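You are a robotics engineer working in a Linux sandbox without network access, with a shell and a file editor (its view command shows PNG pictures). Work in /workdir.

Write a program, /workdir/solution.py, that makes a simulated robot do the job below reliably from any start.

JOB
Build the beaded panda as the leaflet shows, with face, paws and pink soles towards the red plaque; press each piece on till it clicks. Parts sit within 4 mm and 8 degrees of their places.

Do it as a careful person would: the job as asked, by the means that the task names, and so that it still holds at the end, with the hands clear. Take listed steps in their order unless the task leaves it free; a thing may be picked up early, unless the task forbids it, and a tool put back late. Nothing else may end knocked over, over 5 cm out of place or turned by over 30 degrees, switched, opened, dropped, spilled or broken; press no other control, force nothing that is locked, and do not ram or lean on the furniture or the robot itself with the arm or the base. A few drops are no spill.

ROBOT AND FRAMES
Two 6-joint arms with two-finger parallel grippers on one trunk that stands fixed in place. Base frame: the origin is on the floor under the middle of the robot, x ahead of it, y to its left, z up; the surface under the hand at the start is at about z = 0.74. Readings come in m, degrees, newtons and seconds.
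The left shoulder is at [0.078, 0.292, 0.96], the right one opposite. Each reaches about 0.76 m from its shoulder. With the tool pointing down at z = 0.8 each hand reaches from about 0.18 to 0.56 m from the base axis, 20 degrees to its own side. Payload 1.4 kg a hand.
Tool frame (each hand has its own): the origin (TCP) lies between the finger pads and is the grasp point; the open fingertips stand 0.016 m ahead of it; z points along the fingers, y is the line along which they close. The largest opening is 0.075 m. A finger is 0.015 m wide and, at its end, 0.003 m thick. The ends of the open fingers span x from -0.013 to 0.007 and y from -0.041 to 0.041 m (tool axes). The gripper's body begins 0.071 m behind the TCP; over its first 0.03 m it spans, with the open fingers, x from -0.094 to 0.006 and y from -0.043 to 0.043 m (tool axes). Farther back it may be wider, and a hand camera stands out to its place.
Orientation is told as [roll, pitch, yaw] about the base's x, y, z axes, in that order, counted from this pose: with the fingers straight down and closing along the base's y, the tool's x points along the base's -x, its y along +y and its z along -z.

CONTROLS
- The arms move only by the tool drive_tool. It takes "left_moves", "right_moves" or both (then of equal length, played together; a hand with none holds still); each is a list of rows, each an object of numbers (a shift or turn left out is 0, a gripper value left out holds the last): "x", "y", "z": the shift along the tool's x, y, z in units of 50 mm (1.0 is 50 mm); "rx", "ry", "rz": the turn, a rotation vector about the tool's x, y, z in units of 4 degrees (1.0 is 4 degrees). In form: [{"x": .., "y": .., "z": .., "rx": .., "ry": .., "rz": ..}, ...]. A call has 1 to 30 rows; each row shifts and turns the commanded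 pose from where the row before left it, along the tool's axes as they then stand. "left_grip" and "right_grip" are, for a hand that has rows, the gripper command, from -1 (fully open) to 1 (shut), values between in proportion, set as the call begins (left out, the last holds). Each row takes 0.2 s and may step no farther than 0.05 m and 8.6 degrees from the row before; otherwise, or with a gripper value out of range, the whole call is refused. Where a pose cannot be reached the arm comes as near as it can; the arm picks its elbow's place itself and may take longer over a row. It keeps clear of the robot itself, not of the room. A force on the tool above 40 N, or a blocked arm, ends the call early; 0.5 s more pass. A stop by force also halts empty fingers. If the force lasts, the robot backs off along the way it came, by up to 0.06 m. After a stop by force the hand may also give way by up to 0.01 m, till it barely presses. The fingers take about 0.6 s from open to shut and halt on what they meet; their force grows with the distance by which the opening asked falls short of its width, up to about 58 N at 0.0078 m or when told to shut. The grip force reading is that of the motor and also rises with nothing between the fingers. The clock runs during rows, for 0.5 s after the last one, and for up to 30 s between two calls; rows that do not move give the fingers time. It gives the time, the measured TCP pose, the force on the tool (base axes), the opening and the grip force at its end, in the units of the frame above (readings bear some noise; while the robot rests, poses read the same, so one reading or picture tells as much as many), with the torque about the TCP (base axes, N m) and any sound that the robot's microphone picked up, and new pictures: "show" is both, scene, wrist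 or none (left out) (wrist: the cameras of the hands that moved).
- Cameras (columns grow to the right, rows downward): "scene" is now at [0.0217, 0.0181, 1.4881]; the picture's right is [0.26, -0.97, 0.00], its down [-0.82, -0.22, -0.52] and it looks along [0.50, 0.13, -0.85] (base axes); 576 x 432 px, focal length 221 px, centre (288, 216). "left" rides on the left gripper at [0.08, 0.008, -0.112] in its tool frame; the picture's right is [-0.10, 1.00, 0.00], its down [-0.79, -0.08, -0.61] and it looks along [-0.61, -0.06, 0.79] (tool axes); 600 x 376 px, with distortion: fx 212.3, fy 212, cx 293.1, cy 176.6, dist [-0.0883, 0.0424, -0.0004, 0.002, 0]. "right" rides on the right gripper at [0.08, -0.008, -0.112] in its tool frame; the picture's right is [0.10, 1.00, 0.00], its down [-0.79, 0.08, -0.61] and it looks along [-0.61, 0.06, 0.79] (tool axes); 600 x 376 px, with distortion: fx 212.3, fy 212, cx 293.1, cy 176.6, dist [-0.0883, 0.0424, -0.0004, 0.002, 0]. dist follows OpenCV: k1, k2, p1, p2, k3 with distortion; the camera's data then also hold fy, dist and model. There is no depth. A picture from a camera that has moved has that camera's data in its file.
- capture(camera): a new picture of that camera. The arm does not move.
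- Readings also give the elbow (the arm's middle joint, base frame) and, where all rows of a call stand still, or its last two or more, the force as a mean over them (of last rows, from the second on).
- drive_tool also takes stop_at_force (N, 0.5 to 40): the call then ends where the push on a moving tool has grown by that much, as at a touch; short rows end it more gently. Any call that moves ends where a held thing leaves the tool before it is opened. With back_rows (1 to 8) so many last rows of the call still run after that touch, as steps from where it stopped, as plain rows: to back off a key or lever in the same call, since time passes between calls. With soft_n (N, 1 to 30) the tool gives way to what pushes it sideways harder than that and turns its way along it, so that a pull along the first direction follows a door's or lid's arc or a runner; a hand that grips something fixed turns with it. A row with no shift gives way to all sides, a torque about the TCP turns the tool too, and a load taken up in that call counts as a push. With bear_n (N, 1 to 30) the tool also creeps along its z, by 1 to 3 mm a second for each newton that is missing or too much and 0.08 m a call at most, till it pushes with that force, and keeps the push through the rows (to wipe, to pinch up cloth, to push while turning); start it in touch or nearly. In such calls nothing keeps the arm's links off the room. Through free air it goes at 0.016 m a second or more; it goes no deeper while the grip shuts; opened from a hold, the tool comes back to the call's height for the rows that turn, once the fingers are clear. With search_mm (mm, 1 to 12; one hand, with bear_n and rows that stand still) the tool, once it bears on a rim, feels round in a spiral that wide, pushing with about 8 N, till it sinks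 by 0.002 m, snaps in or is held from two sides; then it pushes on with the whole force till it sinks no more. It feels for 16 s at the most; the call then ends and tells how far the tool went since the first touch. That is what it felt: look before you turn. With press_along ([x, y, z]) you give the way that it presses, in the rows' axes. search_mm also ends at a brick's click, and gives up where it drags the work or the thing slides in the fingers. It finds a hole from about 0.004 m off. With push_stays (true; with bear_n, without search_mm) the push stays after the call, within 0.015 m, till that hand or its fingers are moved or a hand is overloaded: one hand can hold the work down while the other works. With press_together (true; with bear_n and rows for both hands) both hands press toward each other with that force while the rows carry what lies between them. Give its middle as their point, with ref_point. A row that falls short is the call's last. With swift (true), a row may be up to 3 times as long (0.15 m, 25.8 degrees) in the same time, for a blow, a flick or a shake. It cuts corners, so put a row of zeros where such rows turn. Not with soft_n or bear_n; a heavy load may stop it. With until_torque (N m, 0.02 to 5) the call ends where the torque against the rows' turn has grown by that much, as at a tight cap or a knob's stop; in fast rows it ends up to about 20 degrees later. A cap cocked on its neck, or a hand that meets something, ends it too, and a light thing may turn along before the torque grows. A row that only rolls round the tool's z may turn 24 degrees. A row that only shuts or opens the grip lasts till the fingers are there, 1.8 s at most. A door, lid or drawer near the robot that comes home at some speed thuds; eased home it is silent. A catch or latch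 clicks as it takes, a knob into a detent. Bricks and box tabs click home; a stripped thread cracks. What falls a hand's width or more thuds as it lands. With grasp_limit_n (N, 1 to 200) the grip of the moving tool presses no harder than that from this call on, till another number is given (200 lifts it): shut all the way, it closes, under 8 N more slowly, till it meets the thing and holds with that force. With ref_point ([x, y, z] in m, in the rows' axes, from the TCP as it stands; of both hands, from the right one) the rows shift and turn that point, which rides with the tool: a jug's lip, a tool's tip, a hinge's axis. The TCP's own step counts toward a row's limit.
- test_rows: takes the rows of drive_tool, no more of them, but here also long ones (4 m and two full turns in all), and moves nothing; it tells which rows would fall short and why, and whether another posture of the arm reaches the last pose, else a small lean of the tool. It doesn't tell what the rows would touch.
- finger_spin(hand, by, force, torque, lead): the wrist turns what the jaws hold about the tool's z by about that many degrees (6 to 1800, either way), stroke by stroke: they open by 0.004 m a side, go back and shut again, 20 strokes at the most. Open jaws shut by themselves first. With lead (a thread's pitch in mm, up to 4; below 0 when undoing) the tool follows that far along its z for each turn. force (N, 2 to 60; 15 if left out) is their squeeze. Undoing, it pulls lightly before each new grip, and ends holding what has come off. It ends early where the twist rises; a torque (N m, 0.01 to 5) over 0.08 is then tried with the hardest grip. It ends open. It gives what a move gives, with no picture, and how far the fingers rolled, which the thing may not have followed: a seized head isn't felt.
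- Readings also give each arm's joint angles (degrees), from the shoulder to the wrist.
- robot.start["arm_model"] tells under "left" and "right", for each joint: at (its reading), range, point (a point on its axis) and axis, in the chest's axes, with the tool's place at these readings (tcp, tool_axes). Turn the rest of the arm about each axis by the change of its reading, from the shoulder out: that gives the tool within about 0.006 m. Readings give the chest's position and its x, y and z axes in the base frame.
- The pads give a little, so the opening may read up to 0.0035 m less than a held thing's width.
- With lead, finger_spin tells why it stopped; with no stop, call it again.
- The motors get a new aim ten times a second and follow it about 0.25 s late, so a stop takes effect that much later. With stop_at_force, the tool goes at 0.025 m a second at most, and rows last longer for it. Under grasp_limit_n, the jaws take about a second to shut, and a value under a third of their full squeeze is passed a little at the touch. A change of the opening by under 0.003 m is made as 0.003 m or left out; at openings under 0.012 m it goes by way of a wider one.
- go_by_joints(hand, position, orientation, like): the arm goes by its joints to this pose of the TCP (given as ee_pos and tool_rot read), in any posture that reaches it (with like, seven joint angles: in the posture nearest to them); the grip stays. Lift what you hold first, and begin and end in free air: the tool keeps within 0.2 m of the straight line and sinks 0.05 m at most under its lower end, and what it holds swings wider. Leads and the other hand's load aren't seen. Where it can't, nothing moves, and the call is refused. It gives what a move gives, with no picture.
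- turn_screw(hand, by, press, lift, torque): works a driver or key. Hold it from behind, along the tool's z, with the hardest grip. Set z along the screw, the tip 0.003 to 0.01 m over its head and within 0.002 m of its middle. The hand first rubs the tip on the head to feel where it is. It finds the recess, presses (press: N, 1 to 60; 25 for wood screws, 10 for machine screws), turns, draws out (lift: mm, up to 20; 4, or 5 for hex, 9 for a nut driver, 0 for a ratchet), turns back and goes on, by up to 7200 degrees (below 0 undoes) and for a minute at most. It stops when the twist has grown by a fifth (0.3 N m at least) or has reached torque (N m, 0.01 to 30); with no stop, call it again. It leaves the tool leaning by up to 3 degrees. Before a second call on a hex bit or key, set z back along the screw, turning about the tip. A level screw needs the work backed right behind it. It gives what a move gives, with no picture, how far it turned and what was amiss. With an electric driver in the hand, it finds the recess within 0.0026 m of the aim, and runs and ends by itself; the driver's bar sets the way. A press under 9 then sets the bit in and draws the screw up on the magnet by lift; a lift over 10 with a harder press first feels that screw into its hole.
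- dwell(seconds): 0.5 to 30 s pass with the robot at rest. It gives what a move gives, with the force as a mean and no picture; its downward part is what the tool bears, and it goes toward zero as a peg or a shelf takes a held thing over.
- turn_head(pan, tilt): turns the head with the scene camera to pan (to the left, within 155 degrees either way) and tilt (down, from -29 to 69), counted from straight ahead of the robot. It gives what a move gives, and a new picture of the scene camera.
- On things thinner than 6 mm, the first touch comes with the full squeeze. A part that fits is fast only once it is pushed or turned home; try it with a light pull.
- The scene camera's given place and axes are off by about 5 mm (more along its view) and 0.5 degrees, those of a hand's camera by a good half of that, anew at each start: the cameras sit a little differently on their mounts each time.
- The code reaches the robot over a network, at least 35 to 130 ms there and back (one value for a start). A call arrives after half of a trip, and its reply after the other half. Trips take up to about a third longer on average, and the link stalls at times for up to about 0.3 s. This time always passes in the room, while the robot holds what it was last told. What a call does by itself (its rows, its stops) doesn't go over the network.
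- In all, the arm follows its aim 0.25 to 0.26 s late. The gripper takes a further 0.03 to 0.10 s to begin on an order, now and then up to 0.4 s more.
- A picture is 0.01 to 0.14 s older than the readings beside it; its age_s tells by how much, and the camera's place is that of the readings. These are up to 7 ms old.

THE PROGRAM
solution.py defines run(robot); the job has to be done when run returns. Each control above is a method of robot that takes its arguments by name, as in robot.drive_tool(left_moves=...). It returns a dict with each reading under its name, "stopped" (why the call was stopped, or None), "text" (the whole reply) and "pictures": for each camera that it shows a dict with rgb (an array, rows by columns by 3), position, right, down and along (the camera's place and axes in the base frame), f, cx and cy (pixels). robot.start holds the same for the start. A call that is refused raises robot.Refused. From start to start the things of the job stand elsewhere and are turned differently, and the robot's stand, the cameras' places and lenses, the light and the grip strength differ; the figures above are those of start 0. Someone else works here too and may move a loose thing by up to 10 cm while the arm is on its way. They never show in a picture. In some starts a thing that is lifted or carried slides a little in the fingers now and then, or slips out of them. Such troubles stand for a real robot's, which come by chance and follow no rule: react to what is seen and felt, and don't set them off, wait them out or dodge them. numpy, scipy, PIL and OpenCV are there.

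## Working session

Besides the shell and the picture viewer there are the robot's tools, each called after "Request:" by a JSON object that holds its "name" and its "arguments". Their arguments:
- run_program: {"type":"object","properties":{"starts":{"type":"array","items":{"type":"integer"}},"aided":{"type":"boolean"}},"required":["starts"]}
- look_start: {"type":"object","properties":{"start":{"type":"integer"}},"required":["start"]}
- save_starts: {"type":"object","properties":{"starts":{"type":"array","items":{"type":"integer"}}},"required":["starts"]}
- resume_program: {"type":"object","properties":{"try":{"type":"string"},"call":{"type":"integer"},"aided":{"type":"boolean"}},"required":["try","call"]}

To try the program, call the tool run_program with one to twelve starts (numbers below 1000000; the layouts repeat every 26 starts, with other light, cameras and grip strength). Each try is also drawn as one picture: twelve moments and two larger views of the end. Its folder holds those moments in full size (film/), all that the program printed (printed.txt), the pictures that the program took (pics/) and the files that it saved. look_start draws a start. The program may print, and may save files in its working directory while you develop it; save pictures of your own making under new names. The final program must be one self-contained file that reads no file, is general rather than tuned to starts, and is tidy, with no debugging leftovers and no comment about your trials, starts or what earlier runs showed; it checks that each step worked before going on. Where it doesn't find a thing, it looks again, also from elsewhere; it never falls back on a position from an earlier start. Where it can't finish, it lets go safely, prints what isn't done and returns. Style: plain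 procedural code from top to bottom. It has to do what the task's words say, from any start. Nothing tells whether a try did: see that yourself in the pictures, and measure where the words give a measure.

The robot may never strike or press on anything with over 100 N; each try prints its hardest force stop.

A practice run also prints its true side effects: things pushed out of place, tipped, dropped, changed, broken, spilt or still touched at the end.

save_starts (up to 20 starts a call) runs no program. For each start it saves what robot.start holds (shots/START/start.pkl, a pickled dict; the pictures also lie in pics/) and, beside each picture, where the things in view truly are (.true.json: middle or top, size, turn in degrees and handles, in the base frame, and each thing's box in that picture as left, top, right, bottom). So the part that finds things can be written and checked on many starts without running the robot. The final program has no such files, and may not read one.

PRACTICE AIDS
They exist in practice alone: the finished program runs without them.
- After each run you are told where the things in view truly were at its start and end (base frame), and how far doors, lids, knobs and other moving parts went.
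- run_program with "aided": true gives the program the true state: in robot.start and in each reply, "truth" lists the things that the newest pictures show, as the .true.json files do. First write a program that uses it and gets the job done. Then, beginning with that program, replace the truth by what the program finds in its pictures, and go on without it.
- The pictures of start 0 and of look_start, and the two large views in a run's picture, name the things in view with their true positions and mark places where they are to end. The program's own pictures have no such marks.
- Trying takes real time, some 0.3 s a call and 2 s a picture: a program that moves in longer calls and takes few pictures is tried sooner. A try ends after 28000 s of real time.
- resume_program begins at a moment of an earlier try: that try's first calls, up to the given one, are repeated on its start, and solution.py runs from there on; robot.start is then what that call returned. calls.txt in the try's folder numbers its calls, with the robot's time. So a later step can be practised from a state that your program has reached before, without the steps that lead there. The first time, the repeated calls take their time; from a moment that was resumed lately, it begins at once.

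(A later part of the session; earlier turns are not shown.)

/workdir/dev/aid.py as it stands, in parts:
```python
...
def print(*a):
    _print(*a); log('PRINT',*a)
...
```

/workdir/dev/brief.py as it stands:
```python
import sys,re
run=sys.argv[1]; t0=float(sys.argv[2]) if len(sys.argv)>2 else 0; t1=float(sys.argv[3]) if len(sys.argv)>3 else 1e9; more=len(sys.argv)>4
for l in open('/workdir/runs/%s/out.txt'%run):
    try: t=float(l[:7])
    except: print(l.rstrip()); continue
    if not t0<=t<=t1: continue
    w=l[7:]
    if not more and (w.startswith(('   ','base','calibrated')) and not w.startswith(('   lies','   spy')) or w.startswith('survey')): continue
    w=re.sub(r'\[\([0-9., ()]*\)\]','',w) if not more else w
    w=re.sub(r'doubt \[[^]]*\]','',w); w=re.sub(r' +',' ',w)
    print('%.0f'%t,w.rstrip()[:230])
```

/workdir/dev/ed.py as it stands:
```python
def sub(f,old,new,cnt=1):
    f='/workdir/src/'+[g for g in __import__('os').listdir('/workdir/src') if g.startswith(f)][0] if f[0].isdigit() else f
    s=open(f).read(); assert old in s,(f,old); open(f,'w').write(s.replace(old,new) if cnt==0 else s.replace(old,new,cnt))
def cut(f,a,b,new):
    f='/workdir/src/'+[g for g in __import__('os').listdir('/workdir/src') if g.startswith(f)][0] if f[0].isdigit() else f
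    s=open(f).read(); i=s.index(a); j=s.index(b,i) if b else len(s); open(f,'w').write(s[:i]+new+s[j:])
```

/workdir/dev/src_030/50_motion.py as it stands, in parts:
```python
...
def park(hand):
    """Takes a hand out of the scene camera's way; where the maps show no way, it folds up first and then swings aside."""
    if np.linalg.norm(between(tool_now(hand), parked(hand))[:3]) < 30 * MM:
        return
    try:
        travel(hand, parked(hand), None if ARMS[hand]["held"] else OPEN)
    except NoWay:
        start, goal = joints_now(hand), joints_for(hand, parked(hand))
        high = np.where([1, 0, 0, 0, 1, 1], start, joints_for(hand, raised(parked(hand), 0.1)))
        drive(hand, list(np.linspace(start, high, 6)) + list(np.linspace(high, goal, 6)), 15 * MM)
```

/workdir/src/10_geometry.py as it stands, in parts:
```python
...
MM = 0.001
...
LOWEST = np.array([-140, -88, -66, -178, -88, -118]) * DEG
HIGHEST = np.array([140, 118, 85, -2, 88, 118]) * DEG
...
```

Request:
{"name": "run_program", "arguments": {"starts": [12,13,14,15,16,17,18,19,20,21,22,23], "aided": true}}

```text
start 12: the program ran to its end; ended at 1481 s after 905 calls; force stops 0; side effects: none; picture: runs/032_start12/film.png
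truly, at the start (base frame, m): panda plinth middle [0.535, 0.13, 0.757], turned -90.0 degrees; panda body middle [0.427, 0.258, 0.769], turned 74.0 degrees; panda shoulder yoke middle [0.546, -0.03, 0.753], turned 65.0 degrees; panda head middle [0.635, 0.269, 0.765], turned -146.0 degrees; panda ear middle [0.339, 0.091, 0.749], turned -38.0 degrees; panda foot middle [0.409, 0.077, 0.751], turned -109.0 degrees; panda ear middle [0.642, -0.039, 0.749], turned -139.0 degrees; panda foot middle [0.35, 0.141, 0.751], turned -31.0 degrees; panda tail middle [0.42, 0.159, 0.749], turned -172.0 degrees; bamboo stalk middle [0.408, -0.054, 0.808], turned -68.0 degrees; bamboo sprig middle [0.526, -0.149, 0.753], turned 165.0 degrees; stalk holder middle [0.408, -0.054, 0.755], turned -68.0 degrees
truly, at the end (base frame, m): panda plinth middle [0.534, 0.127, 0.757], turned -90.0 degrees; panda body middle [0.427, 0.258, 0.769], turned 74.0 degrees; panda shoulder yoke middle [0.546, -0.03, 0.753], turned 65.0 degrees; panda head middle [0.635, 0.269, 0.765], turned -146.0 degrees; panda ear middle [0.339, 0.091, 0.749], turned -38.0 degrees; panda foot middle [0.409, 0.077, 0.751], turned -109.0 degrees; panda ear middle [0.642, -0.039, 0.749], turned -139.0 degrees; panda foot middle [0.35, 0.141, 0.751], turned -31.0 degrees; panda tail middle [0.42, 0.159, 0.749], turned -172.0 degrees; bamboo stalk middle [0.522, 0.077, 0.824], turned -102.0 degrees; bamboo sprig middle [0.522, 0.07, 0.891], turned -90.0 degrees
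the held thing left the tool
a move fell short
the held thing left the tool
the held thing left the tool
no clear way for the left hand
a move fell short
a move fell short
a move fell short
a move fell short
a move fell short
a move fell short
a move fell short
a move fell short
a move fell short
a move fell short
a move fell short
a move fell short
a move fell short
a move fell short
a move fell short
a move fell short
a move fell short
a move fell short
a move fell short
the fingers did not close on the sprig
Not done: body, foot, tail, yoke, head, ear

start 13: the program ran to its end; ended at 1703 s after 1015 calls; force stops 0; side effects: none; picture: runs/032_start13/film.png
truly, at the start (base frame, m): panda plinth middle [0.59, 0.099, 0.757], turned -175.0 degrees; panda body middle [0.405, 0.197, 0.769], turned -140.0 degrees; panda shoulder yoke middle [0.305, 0.13, 0.753], turned -167.0 degrees; panda head middle [0.446, 0.1, 0.765], turned -85.0 degrees; panda ear middle [0.579, -0.197, 0.749], turned -111.0 degrees; panda foot middle [0.524, -0.063, 0.751], turned -74.0 degrees; panda ear middle [0.45, -0.192, 0.749], turned 42.0 degrees; panda foot middle [0.42, -0.14, 0.751], turned -41.0 degrees; panda tail middle [0.556, 0.266, 0.749], turned -91.0 degrees; bamboo stalk middle [0.613, -0.128, 0.808], turned -81.0 degrees; bamboo sprig middle [0.366, -0.04, 0.753], turned -160.0 degrees
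truly, at the end (base frame, m): panda plinth middle [0.517, 0.004, 0.757], turned -164.0 degrees; panda body middle [0.529, 0.005, 0.791], turned 116.0 degrees; panda shoulder yoke middle [0.305, 0.13, 0.753], turned -167.0 degrees; panda head middle [0.446, 0.1, 0.765], turned -85.0 degrees; panda ear middle [0.579, -0.197, 0.749], turned -111.0 degrees; panda foot middle [0.54, 0.049, 0.773], turned -164.0 degrees; panda ear middle [0.366, -0.172, 0.749], turned 50.0 degrees; panda foot middle [0.36, -0.145, 0.751], turned -150.0 degrees; bamboo stalk middle [0.613, -0.128, 0.808], turned -81.0 degrees; bamboo sprig middle [0.366, -0.04, 0.753], turned -160.0 degrees
the held thing left the tool
the foot is not where it seemed to be
the foot is not where it seemed to be
the held thing left the tool
the foot is not where it seemed to be
Not done: foot, tail, yoke, head, ear, stalk, sprig

start 14: the program ran to its end; ended at 1597 s after 951 calls; force stops 0; side effects: none; picture: runs/032_start14/film.png
truly, at the start (base frame, m): panda plinth middle [0.452, 0.019, 0.757], turned -135.0 degrees; panda body middle [0.536, 0.284, 0.769], turned 81.0 degrees; panda shoulder yoke middle [0.359, -0.261, 0.753], turned -1.0 degrees; panda head middle [0.424, 0.272, 0.765], turned -53.0 degrees; panda ear middle [0.626, 0.149, 0.749], turned -80.0 degrees; panda foot middle [0.249, -0.034, 0.751], turned 17.0 degrees; panda ear middle [0.595, -0.013, 0.749], turned 63.0 degrees; panda foot middle [0.329, -0.11, 0.751], turned -140.0 degrees; panda tail middle [0.521, -0.121, 0.749], turned -135.0 degrees; bamboo stalk middle [0.408, -0.171, 0.808], turned -71.0 degrees; bamboo sprig middle [0.299, 0.032, 0.753], turned -80.0 degrees; stalk holder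 middle [0.408, -0.171, 0.755], turned -71.0 degrees
truly, at the end (base frame, m): panda plinth middle [0.449, 0.017, 0.757], turned -135.0 degrees; panda body middle [0.459, 0.024, 0.791], turned -53.0 degrees; panda shoulder yoke middle [0.453, 0.03, 0.826], turned -136.0 degrees; panda head middle [0.457, 0.026, 0.857], turned -135.0 degrees; panda ear middle [0.448, 0.012, 0.884], turned 163.0 degrees; panda foot middle [0.249, -0.034, 0.751], turned 17.0 degrees; panda ear middle [0.471, 0.036, 0.883], turned 146.0 degrees; panda foot middle [0.329, -0.11, 0.751], turned -140.0 degrees; panda tail middle [0.521, -0.121, 0.749], turned -135.0 degrees; bamboo stalk middle [0.408, -0.171, 0.808], turned -71.0 degrees; bamboo sprig middle [0.299, 0.032, 0.753], turned -80.0 degrees; stalk holder middle [0.408, -0.171, 0.755], turned -71.0 degrees
the held thing left the tool
the held thing left the tool
the held thing left the tool
no clear way for the left hand
Not done: foot, tail, stalk, sprig

start 15: the program ran to its end; ended at 1624 s after 913 calls; force stops 0; side effects: none; picture: runs/032_start15/film.png
truly, at the start (base frame, m): panda plinth middle [0.53, 0.176, 0.757], turned -58.0 degrees; panda body middle [0.664, 0.29, 0.769], turned -83.0 degrees; panda shoulder yoke middle [0.471, -0.081, 0.753], turned 103.0 degrees; panda head middle [0.375, 0.324, 0.765], turned 113.0 degrees; panda ear middle [0.407, 0.073, 0.749], turned 165.0 degrees; panda foot middle [0.365, 0.219, 0.751], turned -88.0 degrees; panda ear middle [0.415, 0.019, 0.749], turned -50.0 degrees; panda foot middle [0.614, 0.391, 0.751], turned -48.0 degrees; panda tail middle [0.582, 0.05, 0.749], turned 99.0 degrees; bamboo stalk middle [0.56, -0.092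, 0.808], turned -103.0 degrees; bamboo sprig middle [0.407, -0.171, 0.753], turned 132.0 degrees; stalk holder middle [0.56, -0.092, 0.755], turned -103.0 degrees
truly, at the end (base frame, m): panda plinth middle [0.544, 0.202, 0.757], turned -43.0 degrees; panda body middle [0.664, 0.29, 0.769], turned -83.0 degrees; panda shoulder yoke middle [0.516, -0.124, 0.753], turned 123.0 degrees; panda head middle [0.375, 0.324, 0.765], turned 113.0 degrees; panda ear middle [0.407, 0.073, 0.749], turned 165.0 degrees; panda foot middle [0.365, 0.219, 0.751], turned -88.0 degrees; panda ear middle [0.411, 0.025, 0.749], turned -50.0 degrees; panda foot middle [0.614, 0.391, 0.751], turned -48.0 degrees; panda tail middle [0.582, 0.05, 0.749], turned 99.0 degrees; bamboo stalk middle [0.335, 0.133, 0.802], turned -69.0 degrees; bamboo sprig middle [0.407, -0.171, 0.753], turned 132.0 degrees
the held thing left the tool
stopped in row 11 (right hand): the held thing left the tool; the commanded pose is now the measured one
the fingers did not close on the stalk
no clear way for the left hand
the held thing left the tool
the lying stalk is not where it seemed to be
the standing stalk is not where it seemed to be
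the standing stalk is not where it seemed to be
the lying stalk is not where it seemed to be
the lying stalk is not where it seemed to be
the lying stalk is not where it seemed to be
the lying stalk is not where it seemed to be
the lying stalk is not where it seemed to be
the lying stalk is not where it seemed to be
the lying stalk is not where it seemed to be
the plinth has been moved
no clear way for the left hand
no clear way for the left hand
no clear way for the left hand
no clear way for the left hand
Not done: stalk, sprig, body, foot, tail, yoke, head, ear

start 16: the program ran to its end; ended at 1806 s after 1107 calls; force stops 0; side effects: none; picture: runs/032_start16/film.png
truly, at the start (base frame, m): panda plinth middle [0.445, 0.01, 0.757], turned -13.0 degrees; panda body middle [0.608, -0.042, 0.769], turned 153.0 degrees; panda shoulder yoke middle [0.351, -0.12, 0.753], turned -173.0 degrees; panda head middle [0.507, -0.161, 0.765], turned 72.0 degrees; panda ear middle [0.454, -0.271, 0.749], turned -119.0 degrees; panda foot middle [0.57, 0.189, 0.751], turned 130.0 degrees; panda ear middle [0.644, -0.142, 0.749], turned -103.0 degrees; panda foot middle [0.431, 0.225, 0.751], turned -143.0 degrees; panda tail middle [0.454, 0.169, 0.749], turned 67.0 degrees; bamboo stalk middle [0.332, -0.222, 0.808], turned -69.0 degrees; bamboo sprig middle [0.583, -0.295, 0.753], turned 37.0 degrees; stalk holder middle [0.332, -0.222, 0.755], turned -69.0 degrees; sample sign middle [0.665, 0.298, 0.757], turned -84.0 degrees
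truly, at the end (base frame, m): panda plinth middle [0.445, 0.017, 0.757], turned -15.0 degrees; panda body middle [0.434, 0.022, 0.791], turned -26.0 degrees; panda shoulder yoke middle [0.351, -0.12, 0.753], turned -173.0 degrees; panda head middle [0.507, -0.161, 0.765], turned 72.0 degrees; panda ear middle [0.454, -0.271, 0.749], turned -119.0 degrees; panda foot middle [0.445, -0.021, 0.773], turned -14.0 degrees; panda ear middle [0.644, -0.142, 0.749], turned -103.0 degrees; panda foot middle [0.402, -0.01, 0.773], turned -15.0 degrees; panda tail middle [0.444, 0.061, 0.771], turned 51.0 degrees; bamboo stalk middle [0.332, -0.222, 0.808], turned -69.0 degrees; bamboo sprig middle [0.583, -0.295, 0.753], turned 37.0 degrees; stalk holder middle [0.332, -0.222, 0.755], turned -69.0 degrees
the held thing left the tool
stopped in row 15 (left hand): the held thing left the tool; the commanded pose is now the measured one
the held thing left the tool
stopped in row 22 (left hand): the held thing left the tool; the commanded pose is now the measured one
the held thing left the tool
Not done: yoke, head, ear, stalk, sprig

start 17: the program ran to its end; ended at 1723 s after 975 calls; force stops 0; side effects: none; picture: runs/032_start17/film.png
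truly, at the start (base frame, m): panda plinth middle [0.509, 0.16, 0.757], turned 3.0 degrees; panda body middle [0.281, 0.019, 0.769], turned 158.0 degrees; panda shoulder yoke middle [0.457, -0.009, 0.753], turned -23.0 degrees; panda head middle [0.586, 0.285, 0.765], turned 171.0 degrees; panda ear middle [0.569, 0.059, 0.749], turned -155.0 degrees; panda foot middle [0.287, 0.285, 0.751], turned -178.0 degrees; panda ear middle [0.421, -0.145, 0.749], turned 173.0 degrees; panda foot middle [0.371, -0.008, 0.751], turned -124.0 degrees; panda tail middle [0.374, 0.139, 0.749], turned 45.0 degrees; bamboo stalk middle [0.367, -0.078, 0.808], turned -115.0 degrees; bamboo sprig middle [0.587, -0.035, 0.753], turned 72.0 degrees; stalk holder middle [0.367, -0.078, 0.755], turned -115.0 degrees; sample sign middle [0.665, 0.348, 0.757], turned -84.0 degrees
truly, at the end (base frame, m): panda plinth middle [0.507, 0.16, 0.757], turned 3.0 degrees; panda body middle [0.495, 0.162, 0.791], turned 160.0 degrees; panda shoulder yoke middle [0.495, 0.153, 0.826], turned 4.0 degrees; panda head middle [0.495, 0.159, 0.857], turned 5.0 degrees; panda ear middle [0.538, 0.085, 0.749], turned -153.0 degrees; panda foot middle [0.287, 0.285, 0.751], turned -178.0 degrees; panda ear middle [0.478, 0.161, 0.883], turned -146.0 degrees; panda foot middle [0.371, -0.008, 0.751], turned -124.0 degrees; panda tail middle [0.374, 0.139, 0.749], turned 45.0 degrees; bamboo stalk middle [0.367, -0.078, 0.808], turned -115.0 degrees; bamboo sprig middle [0.587, -0.035, 0.753], turned 72.0 degrees
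the held thing left the tool
the head is not where it seemed to be
the held thing left the tool
no clear way for the left hand
the held thing left the tool
the ear has been moved
Not done: ear, foot, tail, stalk, sprig

start 18: the program ran to its end; ended at 1224 s after 768 calls; force stops 0; side effects: none; picture: runs/032_start18/film.png
truly, at the start (base frame, m): panda plinth middle [0.475, 0.261, 0.757], turned 25.0 degrees; panda body middle [0.451, 0.39, 0.769], turned 176.0 degrees; panda shoulder yoke middle [0.274, 0.096, 0.753], turned -82.0 degrees; panda head middle [0.269, 0.2, 0.765], turned -170.0 degrees; panda ear middle [0.531, 0.102, 0.749], turned 150.0 degrees; panda foot middle [0.337, 0.248, 0.751], turned 20.0 degrees; panda ear middle [0.449, -0.098, 0.749], turned 109.0 degrees; panda foot middle [0.389, 0.438, 0.751], turned -176.0 degrees; panda tail middle [0.337, 0.138, 0.749], turned -121.0 degrees; bamboo stalk middle [0.409, 0.08, 0.808], turned -65.0 degrees; bamboo sprig middle [0.203, 0.016, 0.753], turned 6.0 degrees; stalk holder middle [0.409, 0.08, 0.755], turned -65.0 degrees; leaflet middle [0.718, 0.165, 0.873], turned -96.0 degrees; sample sign middle [0.615, 0.498, 0.757], turned -84.0 degrees
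truly, at the end (base frame, m): panda plinth middle [0.475, 0.263, 0.757], turned 25.0 degrees; panda body middle [0.451, 0.39, 0.769], turned 176.0 degrees; panda shoulder yoke middle [0.274, 0.096, 0.753], turned -82.0 degrees; panda head middle [0.269, 0.2, 0.765], turned -170.0 degrees; panda ear middle [0.54, 0.093, 0.749], turned 154.0 degrees; panda foot middle [0.337, 0.248, 0.751], turned 20.0 degrees; panda ear middle [0.449, -0.098, 0.749], turned 109.0 degrees; panda foot middle [0.389, 0.438, 0.751], turned -176.0 degrees; panda tail middle [0.337, 0.138, 0.749], turned -121.0 degrees; bamboo stalk middle [0.525, 0.273, 0.824], turned -92.0 degrees; bamboo sprig middle [0.531, 0.276, 0.891], turned 25.0 degrees
the held thing left the tool
the held thing left the tool
the sprig is not where it seemed to be
the held thing left the tool
Not done: body, foot, tail, yoke, head, ear

start 19: the program ran to its end; ended at 1874 s after 1273 calls; force stops 0; side effects: none; picture: runs/032_start19/film.png
truly, at the start (base frame, m): panda plinth middle [0.404, 0.217, 0.757], turned -87.0 degrees; panda body middle [0.547, 0.267, 0.769], turned -173.0 degrees; panda shoulder yoke middle [0.308, 0.042, 0.753], turned -77.0 degrees; panda head middle [0.509, 0.04, 0.765], turned -91.0 degrees; panda ear middle [0.285, 0.137, 0.749], turned -115.0 degrees; panda foot middle [0.474, 0.36, 0.751], turned -109.0 degrees; panda ear middle [0.437, 0.002, 0.749], turned 41.0 degrees; panda foot middle [0.367, 0.108, 0.751], turned 108.0 degrees; panda tail middle [0.518, 0.137, 0.749], turned -89.0 degrees; bamboo stalk middle [0.43, -0.092, 0.808], turned -69.0 degrees; bamboo sprig middle [0.217, 0.067, 0.753], turned -166.0 degrees; sample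 sign middle [0.615, 0.448, 0.757], turned -84.0 degrees; stalk holder middle [0.43, -0.092, 0.755], turned -69.0 degrees; leaflet middle [0.722, 0.058, 0.873], turned -89.0 degrees
truly, at the end (base frame, m): panda plinth middle [0.405, 0.216, 0.757], turned -90.0 degrees; panda body middle [0.407, 0.228, 0.791], turned 98.0 degrees; panda shoulder yoke middle [0.308, 0.042, 0.753], turned -77.0 degrees; panda head middle [0.509, 0.04, 0.765], turned -91.0 degrees; panda ear middle [0.285, 0.134, 0.749], turned -115.0 degrees; panda foot middle [0.314, -0.209, 0.751], turned 5.0 degrees; panda ear middle [0.437, 0.002, 0.749], turned 41.0 degrees; panda foot middle [0.368, 0.206, 0.773], turned -87.0 degrees; panda tail middle [0.518, 0.137, 0.749], turned -89.0 degrees; bamboo stalk middle [0.43, -0.092, 0.808], turned -69.0 degrees; bamboo sprig middle [0.217, 0.067, 0.753], turned -166.0 degrees; sample sign middle [0.615, 0.448, 0.757], turned -84.0 degrees
the held thing left the tool
the fingers did not close on the foot
the held thing left the tool
the foot does not go on
stopped in row 23 (left hand): the held thing left the tool; the commanded pose is now the measured one
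the foot does not go on
Not done: foot, tail, yoke, head, ear, stalk, sprig

start 20: the program ran to its end; ended at 1763 s after 1029 calls; force stops 0; side effects: none; picture: runs/032_start20/film.png
truly, at the start (base frame, m): panda plinth middle [0.379, 0.159, 0.757], turned 170.0 degrees; panda body middle [0.406, 0.297, 0.769], turned -123.0 degrees; panda shoulder yoke middle [0.226, 0.197, 0.753], turned -69.0 degrees; panda head middle [0.25, 0.282, 0.765], turned -4.0 degrees; panda ear middle [0.486, 0.29, 0.749], turned 155.0 degrees; panda foot middle [0.26, 0.058, 0.751], turned 162.0 degrees; panda ear middle [0.507, -0.061, 0.749], turned -26.0 degrees; panda foot middle [0.521, 0.069, 0.751], turned -149.0 degrees; panda tail middle [0.494, 0.231, 0.749], turned 167.0 degrees; bamboo stalk middle [0.463, -0.154, 0.808], turned -107.0 degrees; bamboo sprig middle [0.381, -0.005, 0.753], turned 74.0 degrees; stalk holder middle [0.463, -0.154, 0.755], turned -107.0 degrees; sample sign middle [0.615, 0.398, 0.757], turned -84.0 degrees; leaflet middle [0.677, 0.041, 0.873], turned -87.0 degrees
truly, at the end (base frame, m): panda plinth middle [0.379, 0.159, 0.757], turned 170.0 degrees; panda body middle [0.39, 0.155, 0.791], turned 47.0 degrees; panda shoulder yoke middle [0.392, 0.163, 0.826], turned 170.0 degrees; panda head middle [0.391, 0.158, 0.857], turned 170.0 degrees; panda ear middle [0.407, 0.152, 0.883], turned -30.0 degrees; panda foot middle [0.26, 0.058, 0.751], turned 162.0 degrees; panda ear middle [0.374, 0.158, 0.884], turned 116.0 degrees; panda foot middle [0.521, 0.069, 0.751], turned -149.0 degrees; panda tail middle [0.494, 0.231, 0.749], turned 167.0 degrees; bamboo stalk middle [0.469, -0.151, 0.808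], turned -108.0 degrees; bamboo sprig middle [0.381, -0.005, 0.753], turned 74.0 degrees
the held thing left the tool
the held thing left the tool
the held thing left the tool
the foot is not where it seemed to be
the ear is not where it seemed to be
the ear is not where it seemed to be
Not done: foot, tail, stalk, sprig

start 21: the program ran to its end; ended at 1207 s after 627 calls; force stops 0; side effects: none; picture: runs/032_start21/film.png
truly, at the start (base frame, m): panda plinth middle [0.5, 0.091, 0.757], turned -16.0 degrees; panda body middle [0.576, 0.297, 0.769], turned -126.0 degrees; panda shoulder yoke middle [0.437, -0.238, 0.753], turned 148.0 degrees; panda head middle [0.347, 0.049, 0.765], turned -166.0 degrees; panda foot middle [0.408, 0.227, 0.751], turned 78.0 degrees; panda ear middle [0.39, -0.143, 0.749], turned -54.0 degrees; panda foot middle [0.6, 0.196, 0.751], turned 93.0 degrees; panda tail middle [0.494, -0.16, 0.749], turned 31.0 degrees; bamboo stalk middle [0.626, -0.113, 0.808], turned -67.0 degrees; bamboo sprig middle [0.457, -0.092, 0.753], turned -171.0 degrees; stalk holder middle [0.626, -0.113, 0.755], turned -67.0 degrees
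truly, at the end (base frame, m): panda plinth middle [0.499, 0.092, 0.757], turned -15.0 degrees; panda body middle [0.576, 0.297, 0.769], turned -126.0 degrees; panda shoulder yoke middle [0.437, -0.238, 0.753], turned 148.0 degrees; panda head middle [0.347, 0.049, 0.765], turned -166.0 degrees; panda ear middle [0.635, 0.108, 0.749], turned -120.0 degrees; panda foot middle [0.408, 0.227, 0.751], turned 78.0 degrees; panda ear middle [0.39, -0.143, 0.749], turned -54.0 degrees; panda foot middle [0.6, 0.196, 0.751], turned 93.0 degrees; panda tail middle [0.494, -0.16, 0.749], turned 31.0 degrees; bamboo stalk middle [0.608, 0.067, 0.758], turned 75.0 degrees; bamboo sprig middle [0.457, -0.092, 0.753], turned -171.0 degrees
the held thing left the tool
the fingers did not close on the stalk
the stalk has been moved
the lying stalk is not where it seemed to be
the held thing left the tool
the lying stalk is not where it seemed to be
the lying stalk is not where it seemed to be
the standing stalk is not where it seemed to be
the lying stalk is not where it seemed to be
the lying stalk is not where it seemed to be
the stalk is not where it seemed to be
the lying stalk is not where it seemed to be
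the lying stalk is not where it seemed to be
the lying stalk is not where it seemed to be
the stalk is not where it seemed to be
no clear way for the left hand
Not done: stalk, sprig, body, foot, tail, yoke, head, ear

start 22: the program ran to its end; ended at 1750 s after 1233 calls; force stops 0; side effects: none; picture: runs/032_start22/film.png
truly, at the start (base frame, m): panda plinth middle [0.347, 0.135, 0.757], turned 96.0 degrees; panda body middle [0.615, 0.366, 0.769], turned -18.0 degrees; panda shoulder yoke middle [0.436, -0.05, 0.753], turned 177.0 degrees; panda head middle [0.571, 0.161, 0.765], turned 124.0 degrees; panda ear middle [0.477, -0.114, 0.749], turned 78.0 degrees; panda foot middle [0.467, 0.024, 0.751], turned 59.0 degrees; panda ear middle [0.644, 0.125, 0.749], turned 74.0 degrees; panda foot middle [0.574, -0.236, 0.751], turned -38.0 degrees; panda tail middle [0.47, 0.146, 0.749], turned -86.0 degrees; bamboo stalk middle [0.52, -0.039, 0.808], turned -80.0 degrees; bamboo sprig middle [0.604, 0.049, 0.753], turned 86.0 degrees; stalk holder middle [0.52, -0.039, 0.755], turned -80.0 degrees
truly, at the end (base frame, m): panda plinth middle [0.366, 0.225, 0.757], turned 94.0 degrees; panda body middle [0.365, 0.213, 0.791], turned 42.0 degrees; panda shoulder yoke middle [0.436, -0.05, 0.753], turned 177.0 degrees; panda head middle [0.571, 0.161, 0.765], turned 124.0 degrees; panda ear middle [0.477, -0.114, 0.749], turned 78.0 degrees; panda foot middle [0.406, 0.194, 0.773], turned 92.0 degrees; panda foot middle [0.402, 0.238, 0.773], turned 95.0 degrees; panda tail middle [0.296, 0.215, 0.749], turned 125.0 degrees; bamboo stalk middle [0.52, -0.039, 0.808], turned -80.0 degrees; bamboo sprig middle [0.604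, 0.049, 0.753], turned 86.0 degrees
the plinth is not where it seemed to be
the held thing left the tool
the held thing left the tool
the foot does not go on
the foot does not go on
the held thing left the tool
Not done: tail, yoke, head, ear, stalk, sprig

start 23: the program ran to its end; ended at 1731 s after 1172 calls; force stops 0; side effects: none; picture: runs/032_start23/film.png
truly, at the start (base frame, m): panda plinth middle [0.479, 0.185, 0.757], turned -165.0 degrees; panda body middle [0.334, 0.085, 0.769], turned -42.0 degrees; panda shoulder yoke middle [0.326, -0.118, 0.753], turned -77.0 degrees; panda head middle [0.358, 0.426, 0.765], turned -128.0 degrees; panda ear middle [0.254, 0.117, 0.749], turned 54.0 degrees; panda foot middle [0.426, 0.021, 0.751], turned -151.0 degrees; panda ear middle [0.516, 0.063, 0.749], turned 39.0 degrees; panda foot middle [0.43, -0.068, 0.751], turned -70.0 degrees; panda tail middle [0.613, 0.166, 0.749], turned -49.0 degrees; bamboo stalk middle [0.518, -0.068, 0.808], turned -125.0 degrees; bamboo sprig middle [0.505, -0.19, 0.753], turned -138.0 degrees; stalk holder middle [0.518, -0.068, 0.755], turned -125.0 degrees
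truly, at the end (base frame, m): panda plinth middle [0.533, 0.234, 0.757], turned -170.0 degrees; panda body middle [0.545, 0.234, 0.791], turned -58.0 degrees; panda shoulder yoke middle [0.544, 0.242, 0.826], turned -170.0 degrees; panda head middle [0.545, 0.237, 0.857], turned -169.0 degrees; panda ear middle [0.415, 0.045, 0.749], turned 62.0 degrees; panda foot middle [0.428, 0.019, 0.751], turned -153.0 degrees; panda ear middle [0.529, 0.231, 0.883], turned 110.0 degrees; panda foot middle [0.43, -0.068, 0.751], turned -70.0 degrees; bamboo stalk middle [0.518, -0.068, 0.808], turned -125.0 degrees; bamboo sprig middle [0.505, -0.19, 0.753], turned -138.0 degrees
stopped in row 21 (left hand): the held thing left the tool; the commanded pose is now the measured one
stopped in row 5 (left hand): the held thing left the tool; the commanded pose is now the measured one
the held thing left the tool
the held thing left the tool
the ear is not where it seemed to be
Not done: ear, foot, tail, stalk, sprig
```

```bash
cd /workdir; cp -r src dev/src_032; T=$(grep "no clear way" runs/032_start12/out.txt | head -1 | awk '{print $1}'); python dev/brief.py 032_start12 $(python -c "print($T-75)") $(python -c "print($T+45)") m | grep -v -E "survey|update" | cut -c1-210; grep "fell short" runs/032_start12/out.txt | tail -1; grep -A3 "fell short" runs/032_start12/out.txt | tail -3 | cut -c1-150
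```

```text
930  lies sprig -3.6 122
930 FALLEN left sprig [537.2 87.3 780.4] yaw 154.2 tilt 121 [(0.87, 2), (0.94, 1), (0.83, 1), (0.91, 2), (0.78, 1), (0.75, 2), (0.87, 0)] TRUE sprig off [-5.8 0.6 -5.7] tilt 121 yaw 155.0
930 plan sprig left 42.6 None grasp [ 77.1 -40. ] [ 417.8 -173.1 756.3] yaw 17.5 tilt 121 -> 46
955  sink to 16.0 True off [ 0.8 0.7 14. ] F [-1.9, -0.2, -0.5]
957  sink to 0.0 True off [ 1.3 -0.7 3.4] F [1.8, -0.1, -0.8]
967  load sprig w 15.7 shift(tool) [ 2.1 -1.1 1.6] turn(tool) [ 2.1 -0.1 -2.5] match 0.69 n 52 TRUE-est [ 8.9 9.3 -44.5] yaw 6.5 tilt 126
967 PRINT no clear way for the left hand
975  send left 30 ['left hand out of reach, approached as far as the arm can: row 1 (row 1: joint 4 at its end (1 is at the shoulder); short by 0.007 m and 0.0 degrees)'] F [-1.1, -0.1, -2.4] w 0.0157
976 PRINT a move fell short
977  send left 30 ['left hand out of reach, approached as far as the arm can: row 4 (row 4: joint 4 at its end (1 is at the shoulder); short by 0.008 m and 0.0 degrees)'] F [0.4, 0.0, -0.1] w 0.0157
978 PRINT a move fell short
980  send left 30 ['left hand out of reach, approached as far as the arm can: row 4 (row 4: joint 4 at its end (1 is at the shoulder); short by 0.007 m and 0.0 degrees)'] F [-0.2, 0.5, 0.7] w 0.0157
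981 PRINT a move fell short
982  send left 30 ['left hand out of reach, approached as far as the arm can: row 3 (row 3: joint 4 at its end (1 is at the shoulder); short by 0.004 m and 0.0 degrees)'] F [0.6, 0.5, 0.1] w 0.0157
983 PRINT a move fell short
984  send left 30 ['left hand out of reach, approached as far as the arm can: row 3 (row 3: joint 4 at its end (1 is at the shoulder); short by 0.004 m and 0.0 degrees)'] F [3.1, 0.9, 0.5] w 0.0155
985 PRINT a move fell short
987  send left 30 ['left hand out of reach, approached as far as the arm can: row 4 (row 4: joint 4 at its end (1 is at the shoulder); short by 0.005 m and 1.0 degrees)'] F [0.9, 0.3, 0.4] w 0.0155
987 PRINT a move fell short
989  send left 30 ['left hand out of reach, approached as far as the arm can: row 3 (row 3: joint 4 at its end (1 is at the shoulder); short by 0.003 m and 0.0 degrees)'] F [0.8, -0.2, 0.3] w 0.0155
990 PRINT a move fell short
991  send left 30 ['left hand out of reach, approached as far as the arm can: row 3 (row 3: joint 4 at its end (1 is at the shoulder); short by 0.004 m and 0.0 degrees)'] F [0.3, 1.2, 0.1] w 0.0155
992 PRINT a move fell short
993  send left 30 ['left hand out of reach, approached as far as the arm can: row 4 (row 4: joint 4 at its end (1 is at the shoulder); short by 0.005 m and 1.0 degrees)'] F [0.2, 0.0, 0.4] w 0.0155
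994 PRINT a move fell short
996  send left 30 ['left hand out of reach, approached as far as the arm can: row 3 (row 3: joint 4 at its end (1 is at the shoulder); short by 0.004 m and 0.0 degrees)'] F [-0.5, -0.4, -1.4] w 0.0155
996 PRINT a move fell short
998  send left 30 ['left hand out of reach, approached as far as the arm can: row 3 (row 3: joint 4 at its end (1 is at the shoulder); short by 0.003 m and 0.0 degrees)'] F [0.7, -1.4, 0.1] w 0.0155
998 PRINT a move fell short
1000  send left 30 ['left hand out of reach, approached as far as the arm can: row 3 (row 3: joint 4 at its end (1 is at the shoulder); short by 0.004 m and 0.0 degrees)'] F [0.9, 0.2, 0.2] w 0.0155
1001 PRINT a move fell short
1002  send left 30 ['left hand out of reach, approached as far as the arm can: row 3 (row 3: joint 4 at its end (1 is at the shoulder); short by 0.003 m and 0.0 degrees)'] F [0.2, 0.0, -0.2] w 0.0155
1003 PRINT a move fell short
1004  send left 30 ['left hand out of reach, approached as far as the arm can: row 4 (row 4: joint 4 at its end (1 is at the shoulder); short by 0.004 m and 1.0 degrees)'] F [0.2, 0.0, 0.6] w 0.0155
1005 PRINT a move fell short
1007  send left 30 ['left hand out of reach, approached as far as the arm can: row 4 (row 4: joint 4 at its end (1 is at the shoulder); short by 0.004 m and 1.0 degrees)'] F [-0.4, 0.2, -0.5] w 0.0155
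1008 PRINT a move fell short
1009  send left 30 ['left hand out of reach, approached as far as the arm can: row 3 (row 3: joint 4 at its end (1 is at the shoulder); short by 0.003 m and 0.0 degrees)'] F [-0.3, -0.1, 0.6] w 0.0155
1010 PRINT a move fell short
1011  send left 30 ['left hand out of reach, approached as far as the arm can: row 4 (row 4: joint 4 at its end (1 is at the shoulder); short by 0.004 m and 1.0 degrees)'] F [-0.2, -0.2, -0.1] w 0.0155
1012 PRINT a move fell short
1017.2 PRINT a move fell short
1026.0 survey base [535.3 131.5 740. ] yaw -90.0 body(427,257)0.88 head(635,268)0.74 yoke(537,-22)0.68 ear(340,92)0.63 tail(421,159)0.65 foot(351,143)
1046.3    sink to 8.0 True off [ 2.   0.1 15. ] F [1.9, 0.0, 5.5]
1048.1    sink to -14.0 False off [ 0.8 -0.7 14.1] F [0.3, 0.8, 5.0]
```

```bash
cd /workdir; python - <<'E'
exec(open('dev/ed.py').read())
sub('50','list(np.linspace(start, high, 6)) + list(np.linspace(high, goal, 6)), 15 * MM)','list(np.linspace(start.clip(LOWEST, HIGHEST), high, 30)[2:]) + list(np.linspace(high, goal, 12)), 30 * MM)')
E
f(){ python dev/brief.py $1 $2 $3 | grep -v -E "^[0-9]+ (plan .* NONE)" | sed -e 's/TRUE-est//; s/located/loc/; s/is not where it seemed to be/missed/' | cut -c1-135; echo; }; f 032_start15 100 900;  f 032_start21 100 720
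```

```text
111 DROPPED stalk at [546.3 95.8 922.7] base [524.9 172.4 740. ] yaw -59.0 {((0.576, 0.09, 0.746), 90)}
114 PRINT the held thing left the tool
122 plan lying stalk left 32.9 None grasp [27. 35.] [391.8 -20.2 745.3] yaw -45.0 tilt 90 -> 90
151 loc left lying stalk [571.3 84.9 741.5] yaw 117.4  [ 4.7 5.1 -2.5] yaw -179.4 tilt 90
151 plan lying stalk left 32.0 None grasp [27.4 35. ] [389.8 -20.2 745.3] yaw -45.0 tilt 90 -> 90
198 put down [389.8 -20.2 745.3] yaw -45.0 90
208 plan lying stalk right 58.9 None grasp [75. 20.] [ 553.9 -304.7 745.3] yaw -120.0 tilt 90 -> 90
256 plan lying stalk right 82.9 None grasp [90. 10.] [ 541.8 -319.8 745.3] yaw -135.0 tilt 90 -> 90
292 loc right lying stalk [347.5 -63.4 738. ] yaw -43.9  [4.5 5.4 0. ] yaw 179.9 tilt 90
292 plan lying stalk right 0.0 None grasp [46.1 30. ] [ 501. -281. 740.] yaw 30.0 tilt 90 -> 0
315 PRINT stopped in row 11 (right hand): the held thing left the tool; the commanded pose is now the measured one
322 plan lying stalk right 83.9 None grasp [-5. 40.] [ 334. -120.5 745.3] yaw 165.0 tilt 90 -> 90
356 loc right lying stalk [443.3 -68.6 737.5] yaw 131.7  [3.7 6.6 0.5] yaw -0.7 tilt 90
356 plan lying stalk left 84.6 None grasp [-93.3 25. ] [ 389.8 -105.8 745.3] yaw -135.0 tilt 90 -> 90
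366 plan lying stalk left 84.2 None grasp [-93.3 35. ] [519.8 376.2 745.3] yaw -135.0 tilt 90 -> 90
396 loc left lying stalk [441.1 -66.5 743.8] yaw 130.5  [ 5.9 4.5 -5.8] yaw 0.5 tilt 90
396 plan lying stalk left 59.1 None grasp [-109.5 35. ] [ 304.2 -105.8 745.3] yaw 135.0 tilt 90 -> 90
421 PRINT the fingers did not close on the stalk
431 plan lying stalk left 38.4 None grasp [-139.5 -5. ] [395.9 -21.3 745.3] yaw -60.0 tilt 90 -> 90
463 loc left lying stalk [458.9 -82.9 743.6] yaw 160.1  [ 6.1 4.9 -5.6] yaw 0.9 tilt 90
463 plan lying stalk left 1.0 None grasp [ 70.1 -30. ] [ 399. -327. 740.] yaw 15.0 tilt 90 -> 0
488 PRINT no clear way for the left hand
532 put down [399. -71. 740.] yaw 30.0 0
541 plan standing stalk left 1.1 (50, -13, 22) grasp [-15. 20.] [ 50. -13. 22.] yaw 30.0 tilt 0 -> 0
587 loc left standing stalk [403.6 -75.6 741.5] yaw 30.0  [ 6.4 4.6 -1.5] yaw 0.0 tilt 0
587 plan standing stalk left 1.3 (50, -13, 22) grasp [-60. 20.] [ 50. -13. 22.] yaw 75.0 tilt 0 -> 0
612 DROPPED stalk at [541.3 126.4 906.5] base [525.2 172.5 740. ] yaw -58.4 {((0.547, 0.128, 0.825), 1)}
616 PRINT the held thing left the tool
622 plan standing stalk left 0.2 (50, -13, 22) grasp [15. 20.] [ 50. -13. 22.] yaw 0.0 tilt 0 -> 0
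669 plan lying stalk left 35.1 None grasp [ 5. 35.] [397.8 -26.2 745.3] yaw -45.0 tilt 90 -> 90
686 PRINT the lying stalk missed
694 plan standing stalk left 2.4 (50, -13, 22) grasp [-0. 20.] [ 50. -13. 22.] yaw 0.0 tilt 0 -> 0
719 PRINT the standing stalk missed
725 plan standing stalk left 1.8 (50, -13, 22) grasp [-75. 30.] [ 50. -13. 22.] yaw 45.0 tilt 0 -> 0
748 PRINT the standing stalk missed
770 PRINT the lying stalk missed
827 plan lying stalk left 90.2 None grasp [-35. 40.] [351. -7. 745.3] yaw 0.0 tilt 90 -> 90
844 PRINT the lying stalk missed
851 plan lying stalk left 94.0 None grasp [-40. 40.] [351. -7. 745.3] yaw 0.0 tilt 90 -> 90

131 loc right stalk [ 630.9 -112.1 740.9] yaw 22.6  [-4.9 -0.9 5.1] yaw 0.4 tilt 0
131 plan stalk right 2.2 (50, -13, 22) grasp [37.6 40. ] [ 50. -13. 22.] yaw 30.0 tilt 0 -> 0
158 DROPPED stalk at [546.6 63.8 918.7] base [507.3 93.9 740. ] yaw -16.4 {((0.625, 0.074, 0.746), 90)}
162 PRINT the held thing left the tool
170 plan lying stalk left 40.6 None grasp [-62. 40.] [446.5 370. 745.3] yaw -75.0 tilt 90 -> 90
199 loc left lying stalk [631.4 76.9 741.8] yaw 11.3  [-6.4 -2.9 -3.8] yaw 0.7 tilt 90
199 plan lying stalk left 38.7 None grasp [-63.7 45. ] [370. 420.5 745.3] yaw 15.0 tilt 90 -> 90
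216 PRINT the fingers did not close on the stalk
225 plan lying stalk left 84.5 None grasp [-33.7 40. ] [402. 418.5 745.3] yaw -15.0 tilt 90 -> 90
260 loc left lying stalk [621.7 72.2 740.6] yaw 24.5  [-6.7 -0.2 -3.6] yaw 1.5 tilt 90
260 plan lying stalk left 35.6 None grasp [-65.5 45. ] [385. 299. 745.3] yaw 180.0 tilt 90 -> 90
303 put down [385. 299. 745.3] yaw 180.0 90
309 plan lying stalk left 58.9 None grasp [ 60. -30.] [334. 99.5 745.3] yaw 165.0 tilt 90 -> 90
338 loc left lying stalk [385.8 360.6 741.9] yaw 179.8  [-10.8 -5.6 -4.9] yaw 1.2 tilt 90
338 plan lying stalk left 1.2 None grasp [ 89.8 -40. ] [385. 361. 740.] yaw 135.0 tilt 90 -> 0
349 PRINT the stalk has been moved
355 plan lying stalk left 40.3 None grasp [104.8 -40. ] [ 308.2 -101.8 745.3] yaw 135.0 tilt 90 -> 90
367 PRINT the lying stalk missed
373 plan lying stalk left 59.1 None grasp [107. -40.] [349. 97. 745.3] yaw -180.0 tilt 90 -> 90
402 loc left lying stalk [433.1 372.2 741.1] yaw -133.4  [-10.1 -5.2 -3.1] yaw -178.6 tilt 90
402 plan lying stalk left 0.7 None grasp [-43.4 30. ] [385. 361. 740.] yaw 30.0 tilt 90 -> 0
448 put down [385. 361. 740.] yaw 30.0 0
454 plan standing stalk left 1.1 (50, -13, 22) grasp [45. 20.] [ 50. -13. 22.] yaw -30.0 tilt 0 -> 0
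487 loc left standing stalk [387.9 361.5 741.3] yaw 30.0  [-12.9 -6.5 -1.3] yaw -0.0 tilt 0
487 plan standing stalk left 2.4 (50, -13, 22) grasp [30. 20.] [ 50. -13. 22.] yaw -15.0 tilt 0 -> 0
518 DROPPED stalk at [545.9 70.2 902.2] base [506.9 93.8 740. ] yaw -16.4 {((0.608, 0.067, 0.758), 103)}
521 PRINT the held thing left the tool
528 plan lying stalk left 46.1 None grasp [-22. 40.] [414. 371.5 745.3] yaw -165.0 tilt 90 -> 90
593 PRINT the lying stalk missed
601 plan lying stalk left 35.5 None grasp [-22. 40.] [418. 369.5 745.3] yaw -165.0 tilt 90 -> 90
617 PRINT the lying stalk missed
625 SEARCH stalk 0 [([0.608, 0.067, 0.758], 103)]
635  spy stalk False holder!(630,-112,740)0.52
651  spy stalk False holder!(630,-112,740)0.52
668  spy stalk False holder!(630,-112,740)0.52
682 plan standing stalk left 2.5 (50, -13, 22) grasp [-15. 20.] [ 50. -13. 22.] yaw 0.0 tilt 0 -> 0
706 PRINT the standing stalk missed
715 SEARCH stalk 1 [([0.608, 0.067, 0.758], 103)]
```

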